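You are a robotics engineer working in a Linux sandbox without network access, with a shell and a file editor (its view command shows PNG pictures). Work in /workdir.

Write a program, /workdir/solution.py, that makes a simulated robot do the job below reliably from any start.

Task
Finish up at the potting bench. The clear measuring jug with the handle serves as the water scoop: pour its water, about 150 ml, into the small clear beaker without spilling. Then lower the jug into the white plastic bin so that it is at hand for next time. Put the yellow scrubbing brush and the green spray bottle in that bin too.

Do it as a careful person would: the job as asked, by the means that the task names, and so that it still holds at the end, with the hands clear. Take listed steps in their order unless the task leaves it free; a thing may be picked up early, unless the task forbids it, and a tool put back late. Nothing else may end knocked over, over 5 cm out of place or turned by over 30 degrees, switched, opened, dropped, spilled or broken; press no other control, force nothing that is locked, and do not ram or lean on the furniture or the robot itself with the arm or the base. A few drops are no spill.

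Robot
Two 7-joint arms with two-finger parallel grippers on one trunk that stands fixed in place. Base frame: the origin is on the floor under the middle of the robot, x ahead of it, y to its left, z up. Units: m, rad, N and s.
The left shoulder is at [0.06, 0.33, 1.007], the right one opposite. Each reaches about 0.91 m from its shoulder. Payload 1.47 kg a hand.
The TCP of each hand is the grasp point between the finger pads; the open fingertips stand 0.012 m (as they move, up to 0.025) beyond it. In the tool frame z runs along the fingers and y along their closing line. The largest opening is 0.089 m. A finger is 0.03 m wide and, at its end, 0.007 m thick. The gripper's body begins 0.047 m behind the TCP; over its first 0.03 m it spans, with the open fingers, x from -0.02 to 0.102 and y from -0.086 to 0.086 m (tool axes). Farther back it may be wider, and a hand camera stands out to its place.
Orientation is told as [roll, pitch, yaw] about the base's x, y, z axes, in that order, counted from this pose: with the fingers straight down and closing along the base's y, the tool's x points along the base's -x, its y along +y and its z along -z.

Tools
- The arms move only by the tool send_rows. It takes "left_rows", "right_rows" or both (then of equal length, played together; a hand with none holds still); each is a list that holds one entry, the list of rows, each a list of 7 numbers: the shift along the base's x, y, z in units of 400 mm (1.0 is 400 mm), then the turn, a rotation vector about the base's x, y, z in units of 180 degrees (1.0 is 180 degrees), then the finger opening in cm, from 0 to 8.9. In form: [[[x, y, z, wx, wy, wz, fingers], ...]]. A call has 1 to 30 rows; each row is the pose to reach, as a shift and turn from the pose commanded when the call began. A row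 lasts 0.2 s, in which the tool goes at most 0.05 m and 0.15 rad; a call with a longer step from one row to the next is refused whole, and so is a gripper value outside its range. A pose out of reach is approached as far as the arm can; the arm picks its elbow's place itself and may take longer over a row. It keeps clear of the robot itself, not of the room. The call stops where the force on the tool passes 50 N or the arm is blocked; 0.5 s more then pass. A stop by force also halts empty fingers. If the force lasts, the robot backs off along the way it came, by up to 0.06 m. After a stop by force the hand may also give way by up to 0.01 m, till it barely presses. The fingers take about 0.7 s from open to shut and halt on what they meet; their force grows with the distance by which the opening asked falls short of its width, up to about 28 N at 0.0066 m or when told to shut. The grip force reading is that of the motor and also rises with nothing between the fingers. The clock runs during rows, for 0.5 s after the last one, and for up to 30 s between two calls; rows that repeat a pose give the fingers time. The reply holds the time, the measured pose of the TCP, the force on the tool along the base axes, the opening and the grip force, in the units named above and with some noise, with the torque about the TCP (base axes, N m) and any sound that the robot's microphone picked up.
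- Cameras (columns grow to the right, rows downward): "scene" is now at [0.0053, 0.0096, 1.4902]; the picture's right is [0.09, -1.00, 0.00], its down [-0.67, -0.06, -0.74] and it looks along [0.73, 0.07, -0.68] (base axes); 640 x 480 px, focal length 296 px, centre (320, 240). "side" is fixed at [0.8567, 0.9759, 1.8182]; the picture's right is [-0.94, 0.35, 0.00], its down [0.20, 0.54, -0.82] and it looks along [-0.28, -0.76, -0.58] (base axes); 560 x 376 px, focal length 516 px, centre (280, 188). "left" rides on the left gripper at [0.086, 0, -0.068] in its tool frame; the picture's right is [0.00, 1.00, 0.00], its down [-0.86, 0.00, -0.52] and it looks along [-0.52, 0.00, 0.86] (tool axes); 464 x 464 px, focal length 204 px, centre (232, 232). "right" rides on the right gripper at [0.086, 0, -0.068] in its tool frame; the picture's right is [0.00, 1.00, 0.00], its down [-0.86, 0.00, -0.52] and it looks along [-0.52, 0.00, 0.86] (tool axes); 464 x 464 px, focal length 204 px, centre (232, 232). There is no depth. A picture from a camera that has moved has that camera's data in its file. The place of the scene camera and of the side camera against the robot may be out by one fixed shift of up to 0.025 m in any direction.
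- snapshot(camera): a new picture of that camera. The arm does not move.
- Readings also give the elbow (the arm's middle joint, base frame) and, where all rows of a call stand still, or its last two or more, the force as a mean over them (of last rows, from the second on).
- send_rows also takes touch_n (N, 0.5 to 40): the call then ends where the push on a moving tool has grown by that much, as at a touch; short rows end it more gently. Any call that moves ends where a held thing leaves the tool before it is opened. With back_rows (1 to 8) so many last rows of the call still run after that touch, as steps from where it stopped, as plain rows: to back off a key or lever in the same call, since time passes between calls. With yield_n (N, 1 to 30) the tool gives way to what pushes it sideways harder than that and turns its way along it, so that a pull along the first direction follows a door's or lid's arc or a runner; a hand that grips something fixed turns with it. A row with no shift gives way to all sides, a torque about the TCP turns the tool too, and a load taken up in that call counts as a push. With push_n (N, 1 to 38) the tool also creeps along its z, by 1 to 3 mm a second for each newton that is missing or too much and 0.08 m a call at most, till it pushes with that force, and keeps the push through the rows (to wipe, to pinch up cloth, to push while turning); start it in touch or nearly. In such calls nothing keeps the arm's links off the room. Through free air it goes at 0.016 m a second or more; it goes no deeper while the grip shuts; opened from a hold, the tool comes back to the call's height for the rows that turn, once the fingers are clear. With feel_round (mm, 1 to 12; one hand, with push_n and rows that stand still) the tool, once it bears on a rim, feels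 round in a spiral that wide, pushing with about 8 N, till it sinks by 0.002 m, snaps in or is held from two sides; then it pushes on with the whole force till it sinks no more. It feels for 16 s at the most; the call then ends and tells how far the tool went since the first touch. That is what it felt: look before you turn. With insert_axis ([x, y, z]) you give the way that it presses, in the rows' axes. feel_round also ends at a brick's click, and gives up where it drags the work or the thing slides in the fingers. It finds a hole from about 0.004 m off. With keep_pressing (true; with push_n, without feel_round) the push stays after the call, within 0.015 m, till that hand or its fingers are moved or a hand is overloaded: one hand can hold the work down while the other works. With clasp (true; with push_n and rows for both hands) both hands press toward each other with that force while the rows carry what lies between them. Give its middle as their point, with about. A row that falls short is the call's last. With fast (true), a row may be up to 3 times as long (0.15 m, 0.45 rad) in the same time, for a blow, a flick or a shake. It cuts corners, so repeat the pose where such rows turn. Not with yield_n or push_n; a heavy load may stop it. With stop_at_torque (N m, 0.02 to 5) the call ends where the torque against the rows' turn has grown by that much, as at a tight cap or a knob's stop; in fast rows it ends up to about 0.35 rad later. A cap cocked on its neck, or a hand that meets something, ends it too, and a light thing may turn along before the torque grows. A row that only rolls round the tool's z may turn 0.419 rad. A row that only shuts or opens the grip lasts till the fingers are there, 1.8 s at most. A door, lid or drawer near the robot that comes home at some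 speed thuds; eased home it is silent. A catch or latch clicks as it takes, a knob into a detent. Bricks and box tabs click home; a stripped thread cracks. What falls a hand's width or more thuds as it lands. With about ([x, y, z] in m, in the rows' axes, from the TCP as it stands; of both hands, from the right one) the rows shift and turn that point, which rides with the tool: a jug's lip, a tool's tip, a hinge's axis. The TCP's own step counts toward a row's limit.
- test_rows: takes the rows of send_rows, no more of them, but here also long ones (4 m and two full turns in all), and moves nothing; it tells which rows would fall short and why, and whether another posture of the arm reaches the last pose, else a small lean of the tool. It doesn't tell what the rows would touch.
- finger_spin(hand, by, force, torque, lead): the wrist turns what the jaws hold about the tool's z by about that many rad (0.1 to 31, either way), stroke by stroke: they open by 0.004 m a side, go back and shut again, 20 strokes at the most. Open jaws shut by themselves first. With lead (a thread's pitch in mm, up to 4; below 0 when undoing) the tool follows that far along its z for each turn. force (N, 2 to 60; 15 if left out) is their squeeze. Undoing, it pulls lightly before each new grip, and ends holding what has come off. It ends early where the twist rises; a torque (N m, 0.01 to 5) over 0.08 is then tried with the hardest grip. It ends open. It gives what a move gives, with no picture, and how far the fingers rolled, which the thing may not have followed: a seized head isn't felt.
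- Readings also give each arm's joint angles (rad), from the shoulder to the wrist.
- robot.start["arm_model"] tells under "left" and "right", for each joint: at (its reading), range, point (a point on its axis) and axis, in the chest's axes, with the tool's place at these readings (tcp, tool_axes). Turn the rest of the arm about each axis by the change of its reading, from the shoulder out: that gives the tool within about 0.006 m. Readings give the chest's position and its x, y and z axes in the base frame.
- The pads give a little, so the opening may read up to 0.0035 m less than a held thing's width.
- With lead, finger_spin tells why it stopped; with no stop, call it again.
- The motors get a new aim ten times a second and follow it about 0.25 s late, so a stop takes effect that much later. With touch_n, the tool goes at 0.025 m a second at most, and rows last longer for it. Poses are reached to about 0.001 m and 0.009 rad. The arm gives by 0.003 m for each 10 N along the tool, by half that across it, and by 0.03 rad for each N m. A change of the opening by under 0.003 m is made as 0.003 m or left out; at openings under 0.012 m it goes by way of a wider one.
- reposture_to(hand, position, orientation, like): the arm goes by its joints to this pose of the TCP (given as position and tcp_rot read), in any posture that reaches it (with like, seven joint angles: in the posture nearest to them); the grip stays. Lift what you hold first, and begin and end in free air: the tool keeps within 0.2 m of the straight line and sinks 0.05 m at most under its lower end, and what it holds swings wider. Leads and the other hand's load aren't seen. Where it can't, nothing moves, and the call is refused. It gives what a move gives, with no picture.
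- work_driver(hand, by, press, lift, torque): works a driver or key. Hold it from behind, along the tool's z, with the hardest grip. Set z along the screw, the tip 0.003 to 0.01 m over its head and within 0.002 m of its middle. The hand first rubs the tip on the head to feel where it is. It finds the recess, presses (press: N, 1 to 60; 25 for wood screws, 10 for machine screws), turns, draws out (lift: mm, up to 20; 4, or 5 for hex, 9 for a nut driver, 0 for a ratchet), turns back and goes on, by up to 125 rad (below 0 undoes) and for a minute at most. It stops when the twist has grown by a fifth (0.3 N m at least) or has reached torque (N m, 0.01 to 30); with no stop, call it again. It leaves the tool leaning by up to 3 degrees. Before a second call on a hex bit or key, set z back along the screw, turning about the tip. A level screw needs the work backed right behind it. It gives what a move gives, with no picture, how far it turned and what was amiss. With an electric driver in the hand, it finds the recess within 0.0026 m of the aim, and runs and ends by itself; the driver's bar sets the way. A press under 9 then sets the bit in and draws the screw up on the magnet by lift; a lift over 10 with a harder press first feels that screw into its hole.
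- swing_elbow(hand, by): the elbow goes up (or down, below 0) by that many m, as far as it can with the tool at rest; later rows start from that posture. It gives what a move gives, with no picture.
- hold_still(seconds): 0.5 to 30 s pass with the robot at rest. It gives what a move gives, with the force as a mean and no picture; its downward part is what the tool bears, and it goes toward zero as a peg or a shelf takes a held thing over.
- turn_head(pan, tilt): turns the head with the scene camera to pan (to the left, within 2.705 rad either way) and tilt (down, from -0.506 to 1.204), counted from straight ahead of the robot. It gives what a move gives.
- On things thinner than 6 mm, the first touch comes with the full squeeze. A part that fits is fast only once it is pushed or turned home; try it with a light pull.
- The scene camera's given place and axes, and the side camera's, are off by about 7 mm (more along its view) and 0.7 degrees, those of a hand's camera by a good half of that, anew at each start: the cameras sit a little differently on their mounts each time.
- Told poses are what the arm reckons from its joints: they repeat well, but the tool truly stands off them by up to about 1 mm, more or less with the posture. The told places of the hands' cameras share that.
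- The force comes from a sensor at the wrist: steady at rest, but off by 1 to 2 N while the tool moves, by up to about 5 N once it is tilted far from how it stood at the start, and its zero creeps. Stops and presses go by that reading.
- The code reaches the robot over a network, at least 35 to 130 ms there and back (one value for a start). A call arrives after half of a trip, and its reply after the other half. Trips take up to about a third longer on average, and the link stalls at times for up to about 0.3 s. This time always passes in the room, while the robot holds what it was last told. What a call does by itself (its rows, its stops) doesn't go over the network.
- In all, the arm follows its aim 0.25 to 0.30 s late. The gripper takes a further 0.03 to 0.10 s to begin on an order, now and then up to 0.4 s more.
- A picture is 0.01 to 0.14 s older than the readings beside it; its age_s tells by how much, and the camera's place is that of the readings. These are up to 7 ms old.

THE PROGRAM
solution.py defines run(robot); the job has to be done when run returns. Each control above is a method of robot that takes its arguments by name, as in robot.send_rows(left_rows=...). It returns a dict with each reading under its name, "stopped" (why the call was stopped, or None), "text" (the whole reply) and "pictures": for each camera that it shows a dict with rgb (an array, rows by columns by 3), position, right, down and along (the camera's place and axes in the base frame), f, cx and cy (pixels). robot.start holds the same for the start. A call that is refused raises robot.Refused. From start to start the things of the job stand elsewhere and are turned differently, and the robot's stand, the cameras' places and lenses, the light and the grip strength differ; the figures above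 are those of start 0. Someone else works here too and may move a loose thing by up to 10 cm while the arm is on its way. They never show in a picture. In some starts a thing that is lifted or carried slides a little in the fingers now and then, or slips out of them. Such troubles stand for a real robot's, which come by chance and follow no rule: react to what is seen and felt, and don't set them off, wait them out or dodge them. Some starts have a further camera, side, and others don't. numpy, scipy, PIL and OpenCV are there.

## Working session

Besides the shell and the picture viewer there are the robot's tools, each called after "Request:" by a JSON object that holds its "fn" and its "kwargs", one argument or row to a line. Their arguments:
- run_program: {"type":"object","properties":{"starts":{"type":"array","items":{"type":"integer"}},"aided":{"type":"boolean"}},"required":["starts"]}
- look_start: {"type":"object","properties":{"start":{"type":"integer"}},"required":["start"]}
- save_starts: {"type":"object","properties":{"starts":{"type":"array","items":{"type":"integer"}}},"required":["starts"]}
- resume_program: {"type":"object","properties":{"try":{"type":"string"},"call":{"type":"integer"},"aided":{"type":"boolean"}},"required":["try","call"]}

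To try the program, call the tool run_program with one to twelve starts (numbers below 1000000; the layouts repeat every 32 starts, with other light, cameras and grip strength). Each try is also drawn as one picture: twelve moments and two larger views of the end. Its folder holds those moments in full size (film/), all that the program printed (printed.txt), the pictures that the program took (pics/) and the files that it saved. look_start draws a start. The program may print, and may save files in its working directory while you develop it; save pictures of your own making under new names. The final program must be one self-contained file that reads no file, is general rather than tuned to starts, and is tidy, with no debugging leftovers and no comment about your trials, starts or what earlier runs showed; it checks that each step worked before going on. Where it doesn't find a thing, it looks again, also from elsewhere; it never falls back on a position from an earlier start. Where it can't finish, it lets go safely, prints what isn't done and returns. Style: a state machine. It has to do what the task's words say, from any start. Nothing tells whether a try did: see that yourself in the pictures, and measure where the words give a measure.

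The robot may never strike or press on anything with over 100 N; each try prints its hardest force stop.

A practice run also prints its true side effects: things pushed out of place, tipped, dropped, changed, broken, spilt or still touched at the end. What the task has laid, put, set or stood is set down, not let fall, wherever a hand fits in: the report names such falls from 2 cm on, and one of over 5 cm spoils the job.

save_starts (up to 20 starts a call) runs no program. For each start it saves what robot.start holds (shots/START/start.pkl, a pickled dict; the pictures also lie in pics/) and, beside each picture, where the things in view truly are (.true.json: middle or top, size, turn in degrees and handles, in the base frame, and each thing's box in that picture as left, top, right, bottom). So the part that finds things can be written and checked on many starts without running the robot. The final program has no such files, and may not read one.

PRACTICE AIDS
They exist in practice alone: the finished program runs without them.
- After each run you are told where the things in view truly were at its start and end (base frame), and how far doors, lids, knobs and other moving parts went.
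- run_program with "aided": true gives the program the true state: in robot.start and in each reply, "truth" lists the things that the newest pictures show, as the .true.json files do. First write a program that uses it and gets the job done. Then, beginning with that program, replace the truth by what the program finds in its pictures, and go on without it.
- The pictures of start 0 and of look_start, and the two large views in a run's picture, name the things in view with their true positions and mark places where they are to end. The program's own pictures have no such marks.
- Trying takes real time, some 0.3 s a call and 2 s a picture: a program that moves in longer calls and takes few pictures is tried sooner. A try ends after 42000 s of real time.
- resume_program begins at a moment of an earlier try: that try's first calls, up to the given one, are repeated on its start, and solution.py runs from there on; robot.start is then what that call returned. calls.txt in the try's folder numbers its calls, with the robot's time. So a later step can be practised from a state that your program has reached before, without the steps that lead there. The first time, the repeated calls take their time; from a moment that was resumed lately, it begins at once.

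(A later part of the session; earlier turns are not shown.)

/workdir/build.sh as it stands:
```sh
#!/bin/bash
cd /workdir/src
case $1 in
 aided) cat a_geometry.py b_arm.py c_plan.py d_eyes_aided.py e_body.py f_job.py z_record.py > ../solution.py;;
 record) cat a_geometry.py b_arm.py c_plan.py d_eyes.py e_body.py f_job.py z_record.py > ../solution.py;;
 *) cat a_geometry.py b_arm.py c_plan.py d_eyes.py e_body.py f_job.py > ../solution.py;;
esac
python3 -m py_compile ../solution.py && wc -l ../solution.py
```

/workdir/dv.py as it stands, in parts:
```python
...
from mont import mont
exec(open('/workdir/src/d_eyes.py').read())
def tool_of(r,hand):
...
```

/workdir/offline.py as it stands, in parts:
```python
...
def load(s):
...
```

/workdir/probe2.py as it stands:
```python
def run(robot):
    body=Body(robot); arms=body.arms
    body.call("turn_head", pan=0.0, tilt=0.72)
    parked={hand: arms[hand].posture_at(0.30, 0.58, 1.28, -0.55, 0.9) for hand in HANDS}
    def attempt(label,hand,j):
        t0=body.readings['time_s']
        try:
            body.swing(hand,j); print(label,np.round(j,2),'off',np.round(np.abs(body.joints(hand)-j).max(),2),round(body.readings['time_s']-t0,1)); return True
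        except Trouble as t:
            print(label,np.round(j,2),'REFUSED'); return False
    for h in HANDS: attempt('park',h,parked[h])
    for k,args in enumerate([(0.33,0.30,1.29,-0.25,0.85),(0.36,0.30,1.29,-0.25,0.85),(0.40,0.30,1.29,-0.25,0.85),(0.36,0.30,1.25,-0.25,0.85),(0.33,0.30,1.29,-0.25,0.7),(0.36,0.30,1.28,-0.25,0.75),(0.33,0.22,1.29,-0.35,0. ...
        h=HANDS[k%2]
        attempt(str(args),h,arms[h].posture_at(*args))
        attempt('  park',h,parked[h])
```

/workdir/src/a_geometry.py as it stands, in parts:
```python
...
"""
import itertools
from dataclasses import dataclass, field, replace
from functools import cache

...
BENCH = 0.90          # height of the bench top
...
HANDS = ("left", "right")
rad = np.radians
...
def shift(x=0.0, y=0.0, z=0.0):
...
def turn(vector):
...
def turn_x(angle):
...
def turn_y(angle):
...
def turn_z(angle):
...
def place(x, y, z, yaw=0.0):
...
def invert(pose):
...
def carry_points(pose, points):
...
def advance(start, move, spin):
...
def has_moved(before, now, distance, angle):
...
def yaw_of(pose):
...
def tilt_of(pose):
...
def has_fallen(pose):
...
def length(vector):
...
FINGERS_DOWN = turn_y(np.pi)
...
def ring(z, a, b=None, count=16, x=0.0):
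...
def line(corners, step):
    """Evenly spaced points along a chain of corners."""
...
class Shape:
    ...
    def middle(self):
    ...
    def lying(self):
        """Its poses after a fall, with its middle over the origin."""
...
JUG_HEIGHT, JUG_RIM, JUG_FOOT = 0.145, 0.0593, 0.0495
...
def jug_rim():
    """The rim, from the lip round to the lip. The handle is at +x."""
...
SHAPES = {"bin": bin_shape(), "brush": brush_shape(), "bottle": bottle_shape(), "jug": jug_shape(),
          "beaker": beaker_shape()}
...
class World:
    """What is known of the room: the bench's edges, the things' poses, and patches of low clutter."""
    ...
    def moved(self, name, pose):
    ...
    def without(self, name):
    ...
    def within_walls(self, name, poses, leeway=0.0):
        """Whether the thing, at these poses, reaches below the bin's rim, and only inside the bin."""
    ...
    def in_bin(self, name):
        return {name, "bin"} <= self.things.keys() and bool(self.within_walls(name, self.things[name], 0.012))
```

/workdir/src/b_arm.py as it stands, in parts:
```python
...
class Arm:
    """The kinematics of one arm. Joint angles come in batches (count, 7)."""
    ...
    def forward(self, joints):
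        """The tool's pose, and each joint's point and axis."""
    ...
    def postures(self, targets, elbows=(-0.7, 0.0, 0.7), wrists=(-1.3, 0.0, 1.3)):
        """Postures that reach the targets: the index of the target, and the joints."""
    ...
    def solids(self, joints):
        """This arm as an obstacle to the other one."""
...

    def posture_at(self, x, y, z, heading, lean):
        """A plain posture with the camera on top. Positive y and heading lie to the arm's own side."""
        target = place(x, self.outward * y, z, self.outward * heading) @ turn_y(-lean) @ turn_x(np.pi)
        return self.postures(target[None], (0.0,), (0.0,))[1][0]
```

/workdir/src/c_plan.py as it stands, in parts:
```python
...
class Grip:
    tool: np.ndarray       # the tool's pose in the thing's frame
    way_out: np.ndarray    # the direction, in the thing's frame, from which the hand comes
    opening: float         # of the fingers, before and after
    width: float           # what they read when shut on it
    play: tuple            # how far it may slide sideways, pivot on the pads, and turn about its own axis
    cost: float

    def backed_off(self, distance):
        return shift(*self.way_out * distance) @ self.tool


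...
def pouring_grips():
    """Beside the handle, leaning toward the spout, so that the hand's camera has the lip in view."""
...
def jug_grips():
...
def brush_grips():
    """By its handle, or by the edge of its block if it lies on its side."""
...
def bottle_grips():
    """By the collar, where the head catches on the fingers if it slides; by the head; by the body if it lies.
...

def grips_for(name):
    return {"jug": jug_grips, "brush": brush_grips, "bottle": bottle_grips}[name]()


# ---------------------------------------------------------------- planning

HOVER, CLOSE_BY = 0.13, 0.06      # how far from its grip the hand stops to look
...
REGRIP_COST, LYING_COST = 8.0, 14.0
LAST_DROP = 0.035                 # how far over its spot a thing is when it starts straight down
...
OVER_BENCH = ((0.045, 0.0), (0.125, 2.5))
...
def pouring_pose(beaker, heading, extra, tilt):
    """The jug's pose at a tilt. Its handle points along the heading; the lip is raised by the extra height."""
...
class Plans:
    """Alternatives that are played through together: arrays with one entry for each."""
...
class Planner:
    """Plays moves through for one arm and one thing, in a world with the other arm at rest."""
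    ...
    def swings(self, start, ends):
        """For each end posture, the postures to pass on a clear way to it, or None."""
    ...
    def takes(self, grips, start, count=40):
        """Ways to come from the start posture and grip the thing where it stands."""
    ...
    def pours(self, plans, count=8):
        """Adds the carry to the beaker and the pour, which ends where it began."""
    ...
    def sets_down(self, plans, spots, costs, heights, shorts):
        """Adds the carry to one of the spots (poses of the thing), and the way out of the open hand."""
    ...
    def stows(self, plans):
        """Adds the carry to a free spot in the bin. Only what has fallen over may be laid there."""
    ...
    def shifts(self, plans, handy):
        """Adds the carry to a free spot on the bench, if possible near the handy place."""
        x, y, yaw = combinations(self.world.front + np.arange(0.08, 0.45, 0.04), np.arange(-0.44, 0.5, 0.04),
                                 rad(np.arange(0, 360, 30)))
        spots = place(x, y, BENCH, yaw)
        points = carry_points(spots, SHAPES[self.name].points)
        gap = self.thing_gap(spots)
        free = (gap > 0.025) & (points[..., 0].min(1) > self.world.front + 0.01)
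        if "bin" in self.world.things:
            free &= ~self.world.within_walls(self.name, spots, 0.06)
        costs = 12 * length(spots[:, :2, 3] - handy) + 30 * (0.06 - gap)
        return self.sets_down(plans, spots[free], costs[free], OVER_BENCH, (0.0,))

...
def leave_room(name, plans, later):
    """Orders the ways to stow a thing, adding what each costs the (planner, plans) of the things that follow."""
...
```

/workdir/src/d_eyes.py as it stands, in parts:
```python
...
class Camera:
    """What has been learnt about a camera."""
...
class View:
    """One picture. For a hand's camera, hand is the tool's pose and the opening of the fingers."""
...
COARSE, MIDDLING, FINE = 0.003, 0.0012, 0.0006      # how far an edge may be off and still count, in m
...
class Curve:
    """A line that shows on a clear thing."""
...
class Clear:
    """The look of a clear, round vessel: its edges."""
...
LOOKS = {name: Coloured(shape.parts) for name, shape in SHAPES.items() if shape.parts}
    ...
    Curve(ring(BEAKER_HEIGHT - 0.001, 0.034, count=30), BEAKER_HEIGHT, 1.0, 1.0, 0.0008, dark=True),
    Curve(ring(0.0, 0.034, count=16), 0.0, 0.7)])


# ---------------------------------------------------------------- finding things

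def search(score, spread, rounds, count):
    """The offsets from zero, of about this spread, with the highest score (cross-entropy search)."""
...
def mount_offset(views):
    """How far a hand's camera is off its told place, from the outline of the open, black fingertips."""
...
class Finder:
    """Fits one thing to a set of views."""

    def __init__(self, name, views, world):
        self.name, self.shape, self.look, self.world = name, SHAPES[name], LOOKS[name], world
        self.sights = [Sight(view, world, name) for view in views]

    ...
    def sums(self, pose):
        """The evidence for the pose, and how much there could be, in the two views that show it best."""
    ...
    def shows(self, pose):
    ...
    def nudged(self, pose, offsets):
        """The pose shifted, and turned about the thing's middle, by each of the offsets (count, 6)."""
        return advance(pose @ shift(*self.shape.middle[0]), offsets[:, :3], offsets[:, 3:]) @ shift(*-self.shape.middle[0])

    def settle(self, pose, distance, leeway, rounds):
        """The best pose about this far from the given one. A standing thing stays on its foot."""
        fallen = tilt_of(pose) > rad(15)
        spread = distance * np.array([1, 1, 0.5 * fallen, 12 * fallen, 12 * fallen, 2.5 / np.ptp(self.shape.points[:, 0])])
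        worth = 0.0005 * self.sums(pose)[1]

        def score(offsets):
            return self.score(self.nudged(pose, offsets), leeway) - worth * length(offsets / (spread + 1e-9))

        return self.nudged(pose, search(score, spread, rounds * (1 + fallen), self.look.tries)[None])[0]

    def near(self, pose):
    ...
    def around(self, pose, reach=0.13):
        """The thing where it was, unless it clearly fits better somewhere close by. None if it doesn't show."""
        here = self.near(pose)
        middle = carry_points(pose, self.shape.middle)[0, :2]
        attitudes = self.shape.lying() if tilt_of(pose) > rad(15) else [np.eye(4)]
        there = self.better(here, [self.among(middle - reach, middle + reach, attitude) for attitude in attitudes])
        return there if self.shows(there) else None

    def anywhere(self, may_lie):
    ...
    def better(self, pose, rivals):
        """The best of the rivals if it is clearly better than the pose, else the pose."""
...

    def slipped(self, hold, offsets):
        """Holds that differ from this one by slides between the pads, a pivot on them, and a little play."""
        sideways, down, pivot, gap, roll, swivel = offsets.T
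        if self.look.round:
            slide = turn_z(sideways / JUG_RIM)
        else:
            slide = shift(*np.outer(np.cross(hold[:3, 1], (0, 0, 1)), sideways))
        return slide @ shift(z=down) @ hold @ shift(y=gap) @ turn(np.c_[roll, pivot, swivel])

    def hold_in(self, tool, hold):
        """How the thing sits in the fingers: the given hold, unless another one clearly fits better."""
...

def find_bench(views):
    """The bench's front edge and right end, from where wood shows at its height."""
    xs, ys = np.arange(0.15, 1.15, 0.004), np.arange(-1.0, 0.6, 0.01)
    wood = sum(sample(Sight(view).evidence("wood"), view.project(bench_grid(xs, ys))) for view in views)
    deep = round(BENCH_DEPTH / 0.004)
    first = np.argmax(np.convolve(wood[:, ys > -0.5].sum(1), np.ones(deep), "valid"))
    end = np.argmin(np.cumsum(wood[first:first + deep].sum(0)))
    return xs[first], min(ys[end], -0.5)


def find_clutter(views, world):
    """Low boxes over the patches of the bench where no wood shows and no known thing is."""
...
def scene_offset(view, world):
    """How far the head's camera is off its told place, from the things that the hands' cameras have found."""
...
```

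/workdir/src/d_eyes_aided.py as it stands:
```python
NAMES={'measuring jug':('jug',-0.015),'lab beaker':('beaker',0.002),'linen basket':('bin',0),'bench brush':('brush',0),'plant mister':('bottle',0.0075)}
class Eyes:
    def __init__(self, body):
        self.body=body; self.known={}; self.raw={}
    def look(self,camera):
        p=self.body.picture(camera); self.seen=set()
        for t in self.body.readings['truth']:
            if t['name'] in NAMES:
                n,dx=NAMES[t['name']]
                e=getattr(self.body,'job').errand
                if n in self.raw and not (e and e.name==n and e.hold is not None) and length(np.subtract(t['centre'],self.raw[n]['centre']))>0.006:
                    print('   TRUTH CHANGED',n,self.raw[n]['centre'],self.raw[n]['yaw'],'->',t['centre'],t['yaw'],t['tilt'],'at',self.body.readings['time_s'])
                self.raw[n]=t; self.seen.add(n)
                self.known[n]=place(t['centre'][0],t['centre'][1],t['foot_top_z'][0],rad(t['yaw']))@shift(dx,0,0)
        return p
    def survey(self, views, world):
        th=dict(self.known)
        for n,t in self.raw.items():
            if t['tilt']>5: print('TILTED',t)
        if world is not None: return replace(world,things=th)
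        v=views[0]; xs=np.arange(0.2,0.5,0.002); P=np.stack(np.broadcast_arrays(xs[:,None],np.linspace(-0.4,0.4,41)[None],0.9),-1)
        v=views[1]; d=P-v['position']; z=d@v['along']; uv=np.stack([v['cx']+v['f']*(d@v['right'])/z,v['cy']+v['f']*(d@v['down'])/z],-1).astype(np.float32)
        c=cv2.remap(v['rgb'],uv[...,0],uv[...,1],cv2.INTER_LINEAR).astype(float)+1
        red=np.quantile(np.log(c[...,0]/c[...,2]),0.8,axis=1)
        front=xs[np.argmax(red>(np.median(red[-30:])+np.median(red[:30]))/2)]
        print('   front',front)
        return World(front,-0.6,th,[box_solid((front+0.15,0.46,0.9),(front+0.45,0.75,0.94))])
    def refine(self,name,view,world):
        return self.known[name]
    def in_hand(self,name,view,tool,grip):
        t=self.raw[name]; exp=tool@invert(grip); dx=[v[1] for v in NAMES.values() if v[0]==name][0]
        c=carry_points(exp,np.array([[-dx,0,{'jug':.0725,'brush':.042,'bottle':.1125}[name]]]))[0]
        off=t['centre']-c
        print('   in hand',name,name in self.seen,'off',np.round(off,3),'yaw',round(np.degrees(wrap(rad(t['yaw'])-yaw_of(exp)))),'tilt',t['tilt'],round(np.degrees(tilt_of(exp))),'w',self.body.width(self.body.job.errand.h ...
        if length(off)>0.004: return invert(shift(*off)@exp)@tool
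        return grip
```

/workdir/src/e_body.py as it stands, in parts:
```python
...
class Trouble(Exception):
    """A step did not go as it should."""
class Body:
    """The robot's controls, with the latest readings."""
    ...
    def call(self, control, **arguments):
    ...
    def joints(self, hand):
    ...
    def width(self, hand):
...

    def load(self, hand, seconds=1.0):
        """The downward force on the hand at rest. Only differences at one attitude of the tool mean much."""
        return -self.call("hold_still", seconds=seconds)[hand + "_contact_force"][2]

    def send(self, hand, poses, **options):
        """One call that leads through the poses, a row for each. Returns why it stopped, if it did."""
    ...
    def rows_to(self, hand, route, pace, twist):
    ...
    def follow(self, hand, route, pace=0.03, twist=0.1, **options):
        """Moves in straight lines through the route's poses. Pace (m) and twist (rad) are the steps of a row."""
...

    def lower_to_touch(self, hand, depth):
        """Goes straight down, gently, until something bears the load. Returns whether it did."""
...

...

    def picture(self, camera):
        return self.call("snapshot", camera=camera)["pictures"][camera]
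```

```bash
cd /workdir && python3 - <<'EOF'
p='src/c_plan.py'; s=open(p).read()
s=s.replace('''        free = (gap > 0.025) & (points[..., 0].min(1) > self.world.front + 0.01)
        if "bin" in self.world.things:
            free &= ~self.world.within_walls(self.name, spots, 0.06)
''','''        on_bench = points[..., 0].min(1) > self.world.front + 0.01
        free = on_bench & (gap > 0.025) & ~self.world.within_walls(self.name, spots)
''')
open(p,'w').write(s)
p='src/a_geometry.py'; s=open(p).read()
s=s.replace('''return {name, "bin"} <= self.things.keys() and bool(''','''return name in self.things and bool(''')
open(p,'w').write(s)
EOF
cat > op1.py <<'EOF'
from offline import *
for s in map(int,sys.argv[1:]) if len(sys.argv)>1 else range(32):
    st,th=load(s); arms={h:Arm(st,h) for h in HANDS}
    far=max(carry_points(th['bin'],SHAPES['bin'].parts[0][1])[:,0].max()+0.02,th['bottle'][0,3]+0.06,0.9)
    w=World(far-0.6,-0.65,th,[])
    park={h:arms[h].posture_at(0.30, 0.58, 1.28, -0.55, 0.9) for h in HANDS}
    look={h:arms[h].posture_at(0.33, 0.30, 1.29, -0.25, 0.85) for h in HANDS}
    def P(h,n,w): 
        o='left' if h=='right' else 'right'; return Planner(arms[h],w,arms[o].solids(park[o]),n)
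    def direct(h,n,w):
        p=P(h,n,w); return p,p.stows(p.takes(grips_for(n),look[h],8))
    t=time.time(); msg=f'{s}: '
    p=P('left','jug',w); a=p.takes(pouring_grips(),look['left']); b=p.pours(a)
    c=p.stows(b[:1])
    msg+=f'jug {len(a)} {len(b)} {len(c)} '
    if len(b): msg+=f'pour {b.cost[0]:.1f} h{b.height[0]} '
    if not len(c):
        w=w.moved('jug',place(0.45,0.05,BENCH,0)); msg+='R '; c=direct('right','jug',w)[1]
    if len(c): 
        c0=c.cost.min(); c=leave_room('jug',c,[direct('right','brush',w.without('jug')),direct('left','bottle',w.without('jug'))])
        msg+=f'cost {c0:.1f} {c.cost[0]:.1f} g{c.choice[0]} h{c.height[0]} '; w=w.moved('jug',c.goal[0])
    msg+=f'({time.time()-t:.0f}s) | '
    for h,n in (('right','brush'),('left','bottle')):
        t=time.time(); c=direct(h,n,w)[1]
        msg+=f'{n} {len(c)} '
        if len(c): 
            if n=='brush': c=leave_room(n,c,[direct('left','bottle',w.without(n))])
            msg+=f'cost {c.cost[0]:.1f} g{c.choice[0]} h{c.height[0]} '; w=w.moved(n,c.goal[0])
        msg+=f'({time.time()-t:.0f}s) | '
    print(msg,flush=True)
EOF
export OMP_NUM_THREADS=1; (python3 op1.py $(seq 0 15) > v/o0.txt 2>&1 & python3 op1.py $(seq 16 31) > v/o1.txt 2>&1; wait); cat v/o0.txt v/o1.txt
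```

```text
0: jug 40 8 129 pour 4.5 h0.045 cost 5.8 10.2 g3 h0.142 (10s) | brush 200 cost 4.2 g8 h0.142 (4s) | bottle 185 cost 2.6 g1 h0.185 (1s) | 
1: jug 7 8 160 pour 9.3 h0.125 cost 10.9 19.7 g16 h0.142 (9s) | brush 200 cost 4.4 g8 h0.142 (4s) | bottle 190 cost 2.4 g1 h0.185 (1s) | 
2: jug 27 8 20 pour 6.5 h0.045 cost 9.0 15.8 g6 h0.142 (6s) | brush 200 cost 6.0 g7 h0.142 (3s) | bottle 31 cost 3.8 g0 h0.185 (0s) | 
3: jug 40 8 200 pour 6.3 h0.045 cost 7.6 10.9 g8 h0.142 (12s) | brush 200 cost 3.4 g7 h0.142 (5s) | bottle 200 cost 2.0 g4 h0.142 (1s) | 
4: jug 9 8 28 pour 5.6 h0.045 cost 7.6 26.0 g7 h0.142 (6s) | brush 14 cost 8.8 g8 h0.185 (1s) | bottle 200 cost 3.2 g7 h0.142 (1s) | 
5: jug 40 8 0 pour 10.8 h0.045 R cost 1.1 6.1 g1 h0.142 (12s) | brush 200 cost 4.8 g7 h0.142 (4s) | bottle 200 cost 3.5 g4 h0.142 (1s) | 
6: jug 3 6 13 pour 10.8 h0.125 cost 14.3 22.7 g15 h0.142 (6s) | brush 200 cost 6.8 g2 h0.142 (5s) | bottle 182 cost 5.4 g19 h0.142 (0s) | 
7: jug 26 8 200 pour 4.5 h0.045 cost 5.6 14.2 g8 h0.142 (11s) | brush 200 cost 7.9 g2 h0.142 (4s) | bottle 200 cost 6.4 g4 h0.142 (1s) | 
8: jug 40 8 8 pour 7.2 h0.045 cost 11.7 31.2 g4 h0.142 (7s) | brush 29 cost 8.4 g8 h0.185 (1s) | bottle 67 cost 4.4 g7 h0.142 (0s) | 
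9: jug 40 8 200 pour 3.8 h0.045 cost 5.0 9.2 g13 h0.142 (11s) | brush 200 cost 3.7 g3 h0.142 (4s) | bottle 200 cost 2.0 g0 h0.142 (1s) | 
10: jug 0 0 0 R cost 1.1 5.0 g1 h0.142 (11s) | brush 200 cost 3.8 g2 h0.142 (5s) | bottle 200 cost 2.2 g4 h0.142 (1s) | 
11: jug 35 8 35 pour 4.9 h0.045 cost 6.8 15.7 g11 h0.142 (7s) | brush 95 cost 6.9 g3 h0.185 (1s) | bottle 31 cost 3.9 g2 h0.185 (0s) | 
12: jug 40 8 0 pour 11.1 h0.045 R cost 1.1 5.3 g1 h0.142 (12s) | brush 200 cost 3.8 g7 h0.142 (5s) | bottle 200 cost 1.9 g1 h0.142 (1s) | 
13: jug 40 8 200 pour 4.1 h0.045 cost 5.4 12.1 g3 h0.142 (13s) | brush 200 cost 5.1 g2 h0.142 (5s) | bottle 200 cost 3.1 g3 h0.142 (1s) | 
14: jug 40 8 47 pour 4.3 h0.045 cost 5.7 11.4 g4 h0.142 (9s) | brush 200 cost 4.0 g2 h0.142 (4s) | bottle 200 cost 2.4 g5 h0.142 (1s) | 
15: jug 40 8 189 pour 4.6 h0.045 cost 6.0 13.3 g3 h0.142 (11s) | brush 200 cost 6.7 g7 h0.142 (4s) | bottle 200 cost 4.8 g19 h0.142 (1s) | 
16: jug 40 8 200 pour 4.0 h0.045 cost 5.3 12.8 g14 h0.142 (11s) | brush 200 cost 6.7 g2 h0.142 (4s) | bottle 200 cost 4.9 g18 h0.142 (1s) | 
17: jug 40 8 200 pour 5.7 h0.045 cost 6.9 9.3 g10 h0.142 (6s) | brush 0 (0s) | bottle 200 cost 2.4 g2 h0.142 (1s) | 
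18: jug 40 8 200 pour 7.6 h0.125 cost 8.7 13.7 g8 h0.142 (12s) | brush 200 cost 3.7 g2 h0.142 (5s) | bottle 200 cost 2.2 g6 h0.142 (1s) | 
19: jug 40 8 200 pour 4.2 h0.045 cost 5.3 10.7 g3 h0.142 (13s) | brush 200 cost 5.3 g7 h0.142 (4s) | bottle 200 cost 3.5 g3 h0.185 (1s) | 
20: jug 40 8 200 pour 3.7 h0.045 cost 4.9 9.0 g13 h0.142 (13s) | brush 200 cost 4.0 g7 h0.142 (5s) | bottle 200 cost 2.7 g7 h0.142 (1s) | 
21: jug 40 8 190 pour 4.7 h0.045 cost 6.2 13.6 g7 h0.142 (10s) | brush 200 cost 4.9 g7 h0.142 (4s) | bottle 148 cost 3.1 g0 h0.142 (1s) | 
22: jug 40 8 169 pour 4.2 h0.045 cost 5.7 9.8 g5 h0.142 (9s) | brush 200 cost 4.2 g2 h0.142 (4s) | bottle 200 cost 2.7 g5 h0.185 (1s) | 
23: jug 16 8 200 pour 14.4 h0.125 cost 18.8 23.0 g15 h0.142 (13s) | brush 200 cost 3.3 g2 h0.142 (4s) | bottle 200 cost 1.8 g1 h0.142 (1s) | 
24: jug 40 4 178 pour 14.4 h0.045 cost 19.8 24.2 g15 h0.142 (11s) | brush 200 cost 4.0 g2 h0.142 (4s) | bottle 200 cost 2.4 g2 h0.142 (1s) | 
25: jug 40 8 200 pour 4.2 h0.045 cost 5.3 9.2 g10 h0.142 (12s) | brush 200 cost 4.3 g2 h0.142 (5s) | bottle 200 cost 2.9 g3 h0.185 (1s) | 
26: jug 40 8 0 pour 11.2 h0.045 R cost 10.3 14.8 g29 h0.142 (11s) | brush 200 cost 4.0 g3 h0.142 (5s) | bottle 200 cost 2.4 g3 h0.142 (1s) | 
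27: jug 40 8 64 pour 4.4 h0.045 cost 6.1 11.1 g5 h0.142 (8s) | brush 200 cost 5.0 g8 h0.142 (5s) | bottle 200 cost 2.9 g0 h0.185 (2s) | 
28: jug 40 8 13 pour 7.9 h0.045 cost 10.5 22.8 g8 h0.142 (6s) | brush 80 cost 8.1 g8 h0.185 (1s) | bottle 48 cost 4.3 g1 h0.142 (0s) | 
29: jug 40 8 200 pour 5.1 h0.045 cost 6.2 9.6 g8 h0.142 (12s) | brush 200 cost 3.0 g7 h0.142 (5s) | bottle 200 cost 1.8 g1 h0.142 (1s) | 
30: jug 35 8 200 pour 4.2 h0.045 cost 5.5 14.3 g7 h0.142 (12s) | brush 200 cost 8.0 g7 h0.142 (4s) | bottle 200 cost 6.1 g19 h0.142 (1s) | 
31: jug 40 8 200 pour 7.0 h0.045 cost 8.6 18.2 g3 h0.142 (11s) | brush 200 cost 1.5 g2 h0.142 (1s) | bottle 0 (0s) | 
```

```bash
cd /workdir && python3 - <<'EOF'
p='src/d_eyes.py'; s=open(p).read()
s=s.replace('''    Curve(ring(0.0, 0.034, count=16), 0.0, 0.7)])
''','''    Curve(ring(0.0, 0.034, count=16), 0.0, 0.7)])
# Before the white of the bin the jug is too faint to be searched for, but it can be measured where it was put.
JUG_IN_BIN = Clear(JUG_FOOT, JUG_RIM, JUG_HEIGHT, 0.5, [
    Curve(line(jug_rim(), 0.008) - (0, 0, 0.001), JUG_HEIGHT, 1.0),
    Curve(ring(0.004, 0.047, count=30), 0.004, -1.0)])
''')
s=s.replace('''    def __init__(self, name, views, world):
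        self.name, self.shape, self.look, self.world = name, SHAPES[name], LOOKS[name], world
''','''    def __init__(self, name, views, world, look=None):
        self.name, self.shape, self.look, self.world = name, SHAPES[name], look or LOOKS[name], world
''')
s=s.replace('''        return advance(pose @ shift(*self.shape.middle[0]), offsets[:, :3], offsets[:, 3:]) @ shift(*-self.shape.middle[0])
''','''        middle = shift(*self.shape.middle[0])
        return advance(pose @ middle, offsets[:, :3], offsets[:, 3:]) @ invert(middle)
''')
s=s.replace('''        fallen = tilt_of(pose) > rad(15)
        spread = distance * np.array([1, 1, 0.5 * fallen, 12 * fallen, 12 * fallen, 2.5 / np.ptp(self.shape.points[:, 0])])
''','''        fallen, span = has_fallen(pose), np.ptp(self.shape.points[:, 0])
        spread = distance * np.array([1, 1, 0.3 * fallen, 6 * fallen, 6 * fallen, 2.5 / span])
''')
s=s.replace("self.shape.lying() if tilt_of(pose) > rad(15) else","self.shape.lying() if has_fallen(pose) else")
a=s.index('    def slipped(self'); b=s.index('def find_bench')
s=s[:a]+'''    def hold_in(self, tool, hold, play, up):
        """How the thing sits in the fingers: the given hold, unless another one clearly fits better.

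        It may have slid between the pads (up is the way that it hangs, in its own frame), pivoted or turned.
        """
        play = np.r_[play, 0.012, 0.001, 0.02, 0.02]
        worth = 0.01 * self.sums(tool @ invert(hold))[1]

        def holds(offsets):
            sideways, pivot, turned, down, gap, roll, swivel = offsets.T
            slide = np.outer(sideways, np.cross(hold[:3, 1], up)) + np.outer(down, up)
            return turn_z(turned) @ shift(*slide.T) @ hold @ shift(y=gap) @ turn(np.c_[roll, pivot, swivel])

        def score(offsets, leeway=FINE, stiffness=1.0):
            strain = np.sum((offsets / play) ** 2, 1)
            return self.score(tool @ invert(holds(offsets)), leeway) - stiffness * worth * strain

        def close_in(offsets, spread, *how):
            return offsets + search(lambda more: score(offsets + more, *how), spread * play, 8, self.look.tries)

        same = close_in(0 * play, 0.1, FINE, 20.0)
        others = [close_in(close_in(first, 0.3, MIDDLING), 0.15) for first in (same, close_in(same, 1.0, COARSE))]
        gains = score(np.array(others)) - score(same[None])
        self.gain = gains.max() / (worth + 1e-9)
        return holds(others[np.argmax(gains)][None])[0] if gains.max() > self.look.clear_gain * worth else hold


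'''+s[b:]
s+='''

class Eyes:
    """The hands' cameras and the head's."""

    def __init__(self, body):
        self.body = body
        self.cameras = {name: Camera() for name in (*HANDS, "scene")}
        self.first_views = [self.view_of(hand, body.readings["pictures"][hand]) for hand in HANDS]

    def view_of(self, name, picture):
        hand = (self.body.tool(name), self.body.width(name)) if name in HANDS else None
        return View(picture, self.cameras[name], hand)

    def look(self, *names):
        """New pictures of these cameras, or of all."""
        return [self.view_of(name, self.body.picture(name)) for name in names or self.cameras]

    def get_bearings(self, views):
        """Learns from a picture of each camera how it sees and sits, and returns a first map of the bench."""
        *hand_views, scene_view = views
        for view in views:
            view.camera.wood = view.wood
        for view, first_view in zip(hand_views, self.first_views):
            view.camera.offset = mount_offset([view, first_view])
        world = World(*find_bench(hand_views), {}, [])
        for name in SHAPES:
            pose = Finder(name, hand_views, world).anywhere(may_lie=False)
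            if pose is not None:
                world = world.moved(name, pose)
        if world.things:
            scene_view.camera.offset = scene_offset(scene_view, world)
        return replace(world, clutter=find_clutter(hand_views, world))
'''
open(p,'w').write(s)

p='src/e_body.py'; s=open(p).read()
a=s.index('    def lower_to_touch'); b=s.index('    def picture')
s=s[:a]+'''    def lower_until_borne(self, hand, depth):
        """Goes straight down, gently, until something takes the load off the hand."""
        hanging, lowest = self.load(hand), shift(z=-depth) @ self.tool(hand)
        for _ in range(12):
            if self.send(hand, self.rows_to(hand, [lowest], 0.002, 0.1)[:30], touch_n=3.5):
                self.send(hand, [shift(z=-0.0012) @ self.tool(hand)])
                if hanging - self.load(hand) > 1.5:
                    return
            if self.tool(hand)[2, 3] < lowest[2, 3] + 0.002:
                break
        raise Trouble(f"nothing took the load off the {hand} hand")

    def set_fingers(self, hand, opening):
        self.fingers[hand] = opening
        self.send(hand, [self.tool(hand)])
        self.call("hold_still", seconds=0.5)
        return self.width(hand)

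    def swing(self, hand, joints):
        """Goes to a posture by the joints. The robot does not always find its way there at the first attempt."""
        tool = self.arms[hand].forward(joints[None])[0][0]
        angles = Rotation.from_matrix((tool @ invert(FINGERS_DOWN))[:3, :3]).as_euler("xyz")
        for _ in range(3):
            with suppress(Trouble):
                self.call("reposture_to", hand=hand, position=tool[:3, 3].tolist(), orientation=angles.tolist(),
                          like=joints.tolist())
            if self.readings.get("stopped") or np.abs(self.joints(hand) - joints).max() < 0.5:
                break
        if has_moved(self.tool(hand), tool, 0.015, 0.1):
            raise Trouble(f"the {hand} arm did not get to its posture")

'''+s[b:]
s=s.replace('''    def load(self, hand, seconds=1.0):
        """The downward force on the hand at rest. Only differences at one attitude of the tool mean much."""
        return -self.call("hold_still", seconds=seconds)[hand + "_contact_force"][2]
''','''    def load(self, hand):
        """The downward force on the hand at rest. Only differences at one attitude of the tool mean much."""
        return -self.call("hold_still", seconds=1.0)[hand + "_contact_force"][2]
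''')
open(p,'w').write(s)
p='src/a_geometry.py'; s=open(p).read()
s=s.replace("import itertools\n","import itertools\nfrom contextlib import suppress\n")
open(p,'w').write(s)
EOF
cat > src/f_job.py <<'EOF'
# ---------------------------------------------------------------- the job

STOW_ORDER = ("jug", "brush", "bottle")
MOST_STEPS, MOST_GRIPS = 160, 7       # in all, and of one thing
PARKED = (0.30, 0.58, 1.28, -0.55, 0.9)
LOOKOUTS = [(0.33, 0.30, 1.29, -0.25, 0.85), (0.50, 0.22, 1.27, -0.2, 0.8), (0.45, 0.48, 1.26, -0.7, 0.85),
            (0.35, 0.48, 1.29, 0.2, 0.6)]
# The pour: the tilts to pass in degrees, the turn of one row in rad, and whether to check the aim first.
POUR_STEPS = [((30, 45), 0.05, True), ((52, 62), 0.025, True), ((75,), 0.008, True), ((78, 88), 0.0085, False),
              ((100,), 0.02, False)]
LEAST_WATER, LEAST_WEIGHT = 0.6, 0.5      # N
LONGEST_SLIDE = 0.011                     # in the fingers; after more, the grip is no longer trusted
UP = np.array([0.0, 0.0, 1.0])


def other(hand):
    return HANDS[hand == "left"]


@dataclass
class Pour:
    beaker: np.ndarray     # the pose that the lip is aimed at
    heading: float
    extra: float
    load: float            # on the hand, before the jug is tipped


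@dataclass
class Errand:
    """What one hand is doing with one thing."""
    name: str
    hand: str
    grip: Grip
    hover: np.ndarray             # the posture from which it comes
    spot: np.ndarray = None       # where on the bench to set it down, if it is only taken for a better grip
    up: np.ndarray = None         # the way up in the thing's frame, when it was gripped
    hold: np.ndarray = None       # the tool's pose in the thing's frame, while it is held
    pour: Pour = None             # while it is over the beaker
    goal: np.ndarray = None       # the thing's pose where it is being set down

    @property
    def label(self):
        return SHAPES[self.name].label

    @property
    def has_slid(self):
        return abs((self.hold - self.grip.tool)[:3, 3] @ self.up) > LONGEST_SLIDE


class Job:
    """The state machine. Each state is a method that does one step, checks it, and returns the next state.

    begin > survey > choose > approach > take > (bring_to_beaker > pour > tip_back >) bring > set_down > survey ...
    A state that raises Trouble is followed by recover.
    """

    def __init__(self, robot):
        self.body = Body(robot)
        self.eyes = Eyes(self.body)
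        self.parked = {hand: arm.posture_at(*PARKED) for hand, arm in self.body.arms.items()}
        self.lookout = {hand: arm.posture_at(*LOOKOUTS[0]) for hand, arm in self.body.arms.items()}
        self.grips = {"pour": pouring_grips(), "jug": jug_grips(), "brush": brush_grips(), "bottle": bottle_grips()}
        self.grips_taken = dict.fromkeys(STOW_ORDER, 0)
        self.world = None
        self.errand = None
        self.blocked_spots = []
        self.times_emptied, self.water_out = 0, 0.0
        self.stowed = set()
        self.given_up = {}        # the reason for each thing, or for "water"

    def run(self):
        state = self.begin
        for _ in range(MOST_STEPS):
            try:
                state = state()
            except Trouble as trouble:
                print(f"Trouble in {state.__name__}: {trouble}.")
                state = self.recover
            if state is None:
                break
        self.let_go()
        self.report()

    # ---- what is left to do

    @property
    def poured(self):
        return self.times_emptied > 0 and self.water_out > LEAST_WATER

    def must_pour(self, name):
        return name == "jug" and not self.poured and "water" not in self.given_up

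    def left_to_stow(self):
        return [name for name in STOW_ORDER if name not in self.stowed and name not in self.given_up]

    def report(self):
        undone = [] if self.poured else [("water", "the water is not poured into the beaker")]
        undone += [(name, f"the {SHAPES[name].label} is not in the bin") for name in STOW_ORDER
                   if name not in self.stowed]
        for key, text in undone:
            print(f"Not done: {text} ({self.given_up.get(key, 'the job was broken off')}).")
        if not undone:
            print("Done: the water is in the beaker; the jug, the brush and the spray bottle are in the bin.")

    # ---- seeing

    def note(self, name, pose):
        """Enters a thing's pose in the map. What is in the bin goes along when the bin is moved."""
        if name == "bin" and name in self.world.things:
            before = self.world.things[name]
            pose = pose @ turn_z(np.pi * (np.cos(yaw_of(pose) - yaw_of(before)) < 0))
            if has_moved(before, pose, 0.012, rad(4)):
                for inside in self.stowed:
                    self.world = self.world.moved(inside, pose @ invert(before) @ self.world.things[inside])
        self.world = self.world.moved(name, pose)

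    def find(self, name, views):
        """Finds a thing: near its last place, or else anywhere. Returns whether it shows."""
        finder = Finder(name, views, self.world)
        pose = finder.around(self.world.things[name]) if name in self.world.things else None
        if pose is None:
            pose = finder.anywhere(may_lie=self.grips_taken.get(name, 0) > 0)
        if pose is not None:
            self.note(name, pose)
        return pose is not None

    def follow_up(self, name, views):
        """Measures a thing near its last place. Returns whether it shows there."""
        pose = Finder(name, views, self.world).around(self.world.things[name])
        if pose is not None:
            self.note(name, pose)
        return pose is not None

    def confirm(self, name, views, planned, distance, angle):
        """Measures a thing anew, and checks that the plan made for it still holds."""
        if not self.follow_up(name, views):
            raise Trouble(f"the {SHAPES[name].label} does not show where it was")
        if has_moved(planned, self.world.things[name], distance, angle):
            raise Trouble(f"the {SHAPES[name].label} has been moved")

    def holds_something(self):
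        return self.errand is not None and self.errand.hold is not None and self.body.width(self.errand.hand) > 0.002

    def check_hold(self, from_all_sides=False):
        """Checks that the thing is still in the fingers, and measures how it sits there. Returns the views."""
        errand, tool = self.errand, self.body.tool(self.errand.hand)
        if not self.holds_something():
            raise Trouble(f"the {errand.label} is no longer in the fingers")
        views = self.eyes.look() if from_all_sides else self.eyes.look(errand.hand)
        hold = Finder(errand.name, views, self.world).hold_in(tool, errand.hold, errand.grip.play, errand.up)
        if not from_all_sides and has_moved(errand.hold, hold, 0.006, rad(4)):
            return self.check_hold(from_all_sides=True)
        errand.hold = hold
        self.note(errand.name, tool @ invert(hold))
        return views

    # ---- planning

    def planner(self, hand, name=None, world=None, other_joints=None):
        rest = self.parked[other(hand)] if other_joints is None else other_joints
        return Planner(self.body.arms[hand], world or self.world, self.body.arms[other(hand)].solids(rest), name)

    def held_plans(self):
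        errand = self.errand
        return Plans(cost=np.zeros(1), choice=np.zeros(1, int), joints=self.body.joints(errand.hand)[None],
                     grip=errand.hold[None], way_out=errand.grip.way_out[None])

    def ways_on(self, name, hand, world):
        """The grips, and the ways in which this hand can do all that is next for the thing."""
        planner = self.planner(hand, name, world)
        if self.must_pour(name):
            return self.grips["pour"], planner.pours(planner.takes(self.grips["pour"], self.lookout[hand]))
        return self.grips[name], planner.stows(planner.takes(self.grips[name], self.lookout[hand], 8))

    def sparing(self, name, ways):
        """The ways to stow a thing, best first, with an eye to the room that the later ones need."""
        world, later = self.world.without(name), []
        for next_name in self.left_to_stow():
            if next_name != name:
                hand = HANDS[int(world.things[next_name][1, 3] < 0)]
                later.append((self.planner(hand, next_name, world), self.ways_on(next_name, hand, world)[1]))
        for spot in self.blocked_spots:
            ways.cost = ways.cost + 15 * (length((ways.goal - spot)[:, :2, 3]) < 0.03)
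        return leave_room(name, ways, later)

    def way_to_regrip(self, name, plans_of):
        """The cost, the hand and the way to set the thing down on the bench so that a hand can go on with it."""
        options = []
        for hand, taker in itertools.product(plans_of, HANDS):
            handy = (0.48, 0.13 * self.body.arms[taker].outward)
            ways = self.planner(hand, name).shifts(plans_of[hand], handy)
            if len(ways):
                ways = ways.best(8, np.round(yaw_of(ways.goal) / rad(60)))
                options += [(ways.cost[k] + 0.5 * k, hand, taker, ways[k:k + 1]) for k in range(len(ways))]
        best = (np.inf, None, None)
        for cost, hand, taker, way in sorted(options, key=lambda option: option[0]):
            if cost + 4 > best[0]:
                break
            onward = self.ways_on(name, taker, self.world.moved(name, way.goal[0]))[1]
            if len(onward) and cost + onward.cost.min() < best[0]:
                best = (cost + onward.cost.min(), hand, way)
        return best

    def errands_for(self, name):
        """The (cost, errand) of each hand that can deal with the thing, and of a detour if those are poor."""
        options = []
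        for hand in HANDS:
            grips, ways = self.ways_on(name, hand, self.world)
            if len(ways):
                cost = ways.cost.min()
                way = ways[0] if self.must_pour(name) else self.sparing(name, ways)[0]
                options.append((cost, Errand(name, hand, grips[way.choice], way.hover)))
        if all(cost > REGRIP_COST + 6 for cost, _ in options):
            takes = {hand: self.planner(hand, name).takes(self.grips[name], self.lookout[hand], 10) for hand in HANDS}
            cost, hand, way = self.way_to_regrip(name, takes)
            if way is not None:
                way = way[0]
                options.append((cost + 4, Errand(name, hand, self.grips[name][way.choice], way.hover, way.goal)))
        return options

    # ---- moving

    def draw_back(self, hand, direction):
        """Takes an empty hand away: in this direction, or else straight up or back, as far as there is room."""
        tool = self.body.tool(hand)
        steps = [far * way for far in (HOVER, CLOSE_BY) for way in (direction, UP, -tool[:3, 2])]
        targets = shift(*np.transpose(steps)) @ tool
        plans = Plans(cost=np.zeros(len(steps)), target=targets, joints=np.tile(self.body.joints(hand), (len(steps), 1)))
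        plans = self.planner(hand, self.errand and self.errand.name).play(plans, targets[:, None])
        self.body.follow(hand, [plans.target[0] if len(plans) else shift(*0.04 * direction) @ tool], pace=0.015)

    def open_and_leave(self):
        errand = self.errand
        self.body.set_fingers(errand.hand, errand.grip.opening)
        errand.hold = None
        thing = self.body.tool(errand.hand) @ invert(errand.grip.tool)
        self.draw_back(errand.hand, thing[:3, :3] @ errand.grip.way_out)

    def swing_to(self, hand, joints):
        """Takes an empty hand to a posture, by a clear way."""
        for _ in range(3):
            now = self.body.joints(hand)
            if np.abs(now - joints).max() < 0.15:
                return
            if self.world is None:
                way = [joints]
            else:
                way = self.planner(hand, other_joints=self.body.joints(other(hand))).swings(now, joints[None])[0]
            if way is not None:
                for posture in way:
                    self.body.swing(hand, posture)
                return
            self.draw_back(hand, UP)
        raise Trouble(f"the {hand} arm has no clear way")

    def go_to_lookout(self, lookout):
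        """Raises both hands high over the bench, where their cameras see all of it."""
        for hand in sorted(HANDS, key=lambda hand: -self.body.tool(hand)[0, 3]):
            if np.abs(self.body.joints(hand) - self.lookout[hand]).max() > 0.8:
                self.swing_to(hand, self.parked[hand])
        for hand, arm in self.body.arms.items():
            self.body.follow(hand, [arm.pose_at(*lookout)], pace=0.045)

    def tip(self, degrees, twist):
        errand, pour = self.errand, self.errand.pour
        route = pouring_pose(pour.beaker, pour.heading, pour.extra, rad(degrees)) @ errand.hold
        self.body.follow(errand.hand, route, pace=0.012, twist=twist)

    def carry_on(self):
        """The state that goes on with what is held. Water is only poured from a sound grip."""
        errand = self.errand
        if self.must_pour(errand.name) and errand.spot is None and not errand.has_slid:
            return self.bring_to_beaker
        return self.bring

    def let_go(self):
        """Leaves nothing in the hands, and the hands clear."""
        with suppress(Trouble):
            if self.holds_something():
                self.body.lower_until_borne(self.errand.hand, 0.3)
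            if self.errand:
                self.open_and_leave()

    # ---- states

    def begin(self):
        self.body.call("turn_head", pan=0.0, tilt=0.72)
        return self.survey

    def survey(self):
        """Finds all that is still needed. What does not show is looked for from the other lookouts."""
        self.errand = None
        missing = ["bin", *self.left_to_stow()] + ["beaker"] * self.must_pour("jug")
        for lookout in LOOKOUTS:
            self.go_to_lookout(lookout)
            views = self.eyes.look()
            self.world = self.world or self.eyes.get_bearings(views)
            missing = [name for name in missing if not self.find(name, views)]
            if not missing:
                break
        if self.poured:
            self.follow_up("beaker", views)
        for name in missing:
            affected = {"bin": ("water", *STOW_ORDER), "beaker": ("water", "jug"), "jug": ("water", "jug")}
            for key in affected.get(name, (name,)):
                self.given_up[key] = f"the {SHAPES[name].label} was not found"
        return self.choose

    def choose(self):
        """Picks the next thing, the hand and the grip."""
        if not self.left_to_stow():
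            return None
        name = self.left_to_stow()[0]
        if self.must_pour(name) and has_fallen(self.world.things[name]):
            self.given_up["water"] = "the jug fell over"
        options = self.errands_for(name) if self.grips_taken[name] < MOST_GRIPS else []
        if options:
            self.errand = min(options, key=lambda option: option[0])[1]
            return self.approach
        if self.world.in_bin(name):
            self.stowed.add(name)
        else:
            self.given_up[name] = "no hand could take it there"
        return self.choose

    def approach(self):
        """Brings the open hand close, and measures the thing at each stop until two looks agree."""
        errand, body = self.errand, self.body
        planned = self.world.things[errand.name]
        self.swing_to(other(errand.hand), self.parked[other(errand.hand)])
        body.set_fingers(errand.hand, errand.grip.opening)
        self.swing_to(errand.hand, errand.hover)
        distance = HOVER
        for _ in range(6):
            before = self.world.things[errand.name]
            self.confirm(errand.name, self.eyes.look(errand.hand), planned, 0.025, rad(15))
            now = self.world.things[errand.name]
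            if distance == CLOSE_BY and not has_moved(before, now, 0.006, rad(6)):
                return self.take
            distance = CLOSE_BY
            body.follow(errand.hand, [now @ errand.grip.backed_off(distance)], pace=0.02)
        errand.grip.cost += 3
        raise Trouble(f"the {errand.label} does not show steadily")

    def take(self):
        """Grips and lifts the thing. If it does not hang as it should, it is put back for another try."""
        errand, body = self.errand, self.body
        pose = self.world.things[errand.name]
        self.grips_taken[errand.name] += 1
        errand.grip.cost += 3      # taken back if the grip works
        body.follow(errand.hand, [pose @ errand.grip.backed_off(CLOSE_BY), pose @ errand.grip.tool], pace=0.005,
                    touch_n=4)
        empty = body.load(errand.hand)
        if abs(body.set_fingers(errand.hand, 0.0) - errand.grip.width) > 0.006:
            raise Trouble(f"the fingers did not close on the {errand.label} as they should")
        errand.hold, errand.up = errand.grip.tool, pose[2, :3]
        errand.grip.cost -= 3
        self.check_hold()
        body.follow(errand.hand, [shift(z=0.025) @ body.tool(errand.hand)], pace=0.008)
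        weight = body.load(errand.hand) - empty
        self.check_hold()
        if weight < LEAST_WEIGHT or errand.has_slid:
            errand.goal = errand.spot = pose
            return self.set_down
        return self.carry_on()

    def bring_to_beaker(self):
        errand, body = self.errand, self.body
        pours = self.planner(errand.hand, "jug").pours(self.held_plans())
        if not len(pours):
            return self.bring
        body.follow(errand.hand, pours.route[0], pace=0.02, twist=0.08)
        errand.pour = Pour(self.world.things["beaker"], pours.heading[0], pours.extra[0], body.load(errand.hand))
        return self.pour

    def pour(self):
        """Tips the jug slowly about its lip. Until the water runs, the grip and the beaker are measured anew."""
        errand = self.errand
        planned = errand.pour.beaker
        for degrees, twist, check in POUR_STEPS:
            if check:
                self.confirm("beaker", self.check_hold(from_all_sides=True), planned, 0.02, np.inf)
                errand.pour.beaker = self.world.things["beaker"]
                if errand.has_slid:
                    raise Trouble("the jug has slid in the fingers")
            self.tip(degrees, twist)
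        self.body.call("hold_still", seconds=1.5)
        self.times_emptied += 1
        return self.tip_back

    def tip_back(self):
        """Rights the jug, and weighs how much water has left it."""
        errand, body = self.errand, self.body
        tilt = np.degrees(tilt_of(body.tool(errand.hand) @ invert(errand.hold)))
        self.tip([degrees for degrees in (78, 62, 45) if degrees < tilt - 3] + [20], 0.08)
        self.water_out += errand.pour.load - body.load(errand.hand)
        errand.pour = None
        if self.times_emptied > 1 and not self.poured:
            self.given_up["water"] = "none came out of the jug"
        views = self.check_hold(from_all_sides=True)
        if self.must_pour("jug"):
            self.find("beaker", views)
        return self.carry_on()

    def bring(self):
        """Carries the thing to just over its spot: in the bin, or on the bench if it needs a new grip."""
        errand, body = self.errand, self.body
        planner, planned, ways = self.planner(errand.hand, errand.name), self.world.things["bin"], []
        if errand.spot is not None:
            ways = planner.sets_down(self.held_plans(), errand.spot[None], [0.0], OVER_BENCH, (0.0,))
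        elif not self.must_pour(errand.name):
            ways = planner.stows(self.held_plans())
            ways = self.sparing(errand.name, ways) if len(ways) else ways
        if not len(ways):
            ways = self.way_to_regrip(errand.name, {errand.hand: self.held_plans()})[2]
        if ways is None:
            ways = planner.shifts(self.held_plans(), body.tool(errand.hand)[:2, 3])
        if not len(ways):
            return None
        errand.goal = ways.goal[0]
        body.follow(errand.hand, ways.route[0, :4], pace=0.025)
        self.confirm("bin", self.check_hold(from_all_sides=True), planned, 0.012, rad(4))
        self.blocked_spots.append(errand.goal)      # taken back if the way down is free
        body.follow(errand.hand, [shift(z=LAST_DROP) @ errand.goal @ errand.hold], pace=0.005, touch_n=4)
        self.blocked_spots.pop()
        return self.set_down

    def set_down(self):
        """Lowers the thing until it stands, lets go, and looks where it is."""
        errand = self.errand
        self.body.lower_until_borne(errand.hand, LAST_DROP + 0.025)
        if not self.holds_something():
            raise Trouble(f"the {errand.label} is no longer in the fingers")
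        self.note(errand.name, errand.goal)
        self.open_and_leave()
        views = self.eyes.look(errand.hand)
        if errand.name == "jug" and self.world.in_bin("jug"):
            self.note("jug", Finder("jug", views, self.world, JUG_IN_BIN).near(errand.goal))
        elif not self.follow_up(errand.name, views):
            return self.survey
        if errand.spot is None and self.world.in_bin(errand.name):
            self.stowed.add(errand.name)
        return self.survey

    def recover(self):
        """Goes on with what is still held, after a new look. Else takes the hand away and starts afresh."""
        errand = self.errand
        self.body.call("hold_still", seconds=1.0)
        if self.holds_something():
            if errand.pour:
                return self.tip_back
            views = self.check_hold(from_all_sides=True)
            for name in self.world.things.keys() - self.stowed - {errand.name}:
                self.follow_up(name, views)
            return self.carry_on()
        if errand:
            if errand.hold is not None:
                self.world = self.world.without(errand.name)
            with suppress(Trouble):
                self.open_and_leave()
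        return self.survey


def run(robot):
    Job(robot).run()
EOF
python3 - <<'EOF'
p='/workdir/src/b_arm.py'; s=open(p).read()
a=s.index('    def posture_at')
s=s[:a]+'''    def pose_at(self, x, y, z, heading, lean):
        """A pose of the tool with the camera on top. Positive y and heading lie to the arm's own side."""
        return place(x, self.outward * y, z, self.outward * heading) @ turn_y(-lean) @ turn_x(np.pi)

    def posture_at(self, *where):
        return self.postures(self.pose_at(*where)[None], (0.0,), (0.0,))[1][0]


'''
open(p,'w').write(s)
p='/workdir/src/c_plan.py'; s=open(p).read()
a=s.index('def grips_for'); b=s.index('# ---------------------------------------------------------------- planning')
s=s[:a]+s[b:]
open(p,'w').write(s)
p='/workdir/src/d_eyes.py'; s=open(p).read()
open(p,'w').write(s.rstrip('\n')+'\n\n\n')
EOF
sed -i 's/cat a_geometry.py b_arm.py c_plan.py d_eyes.py e_body.py f_job.py/cat a_geometry.py b_arm.py c_plan.py e_body.py d_eyes.py f_job.py/' build.sh; ./build.sh; awk 'length>120{print FILENAME": "FNR": "length}' src/[a-f]*.py | grep -v aided
```

```text
1853 ../solution.py
src/f_job.py: 228: 121
```

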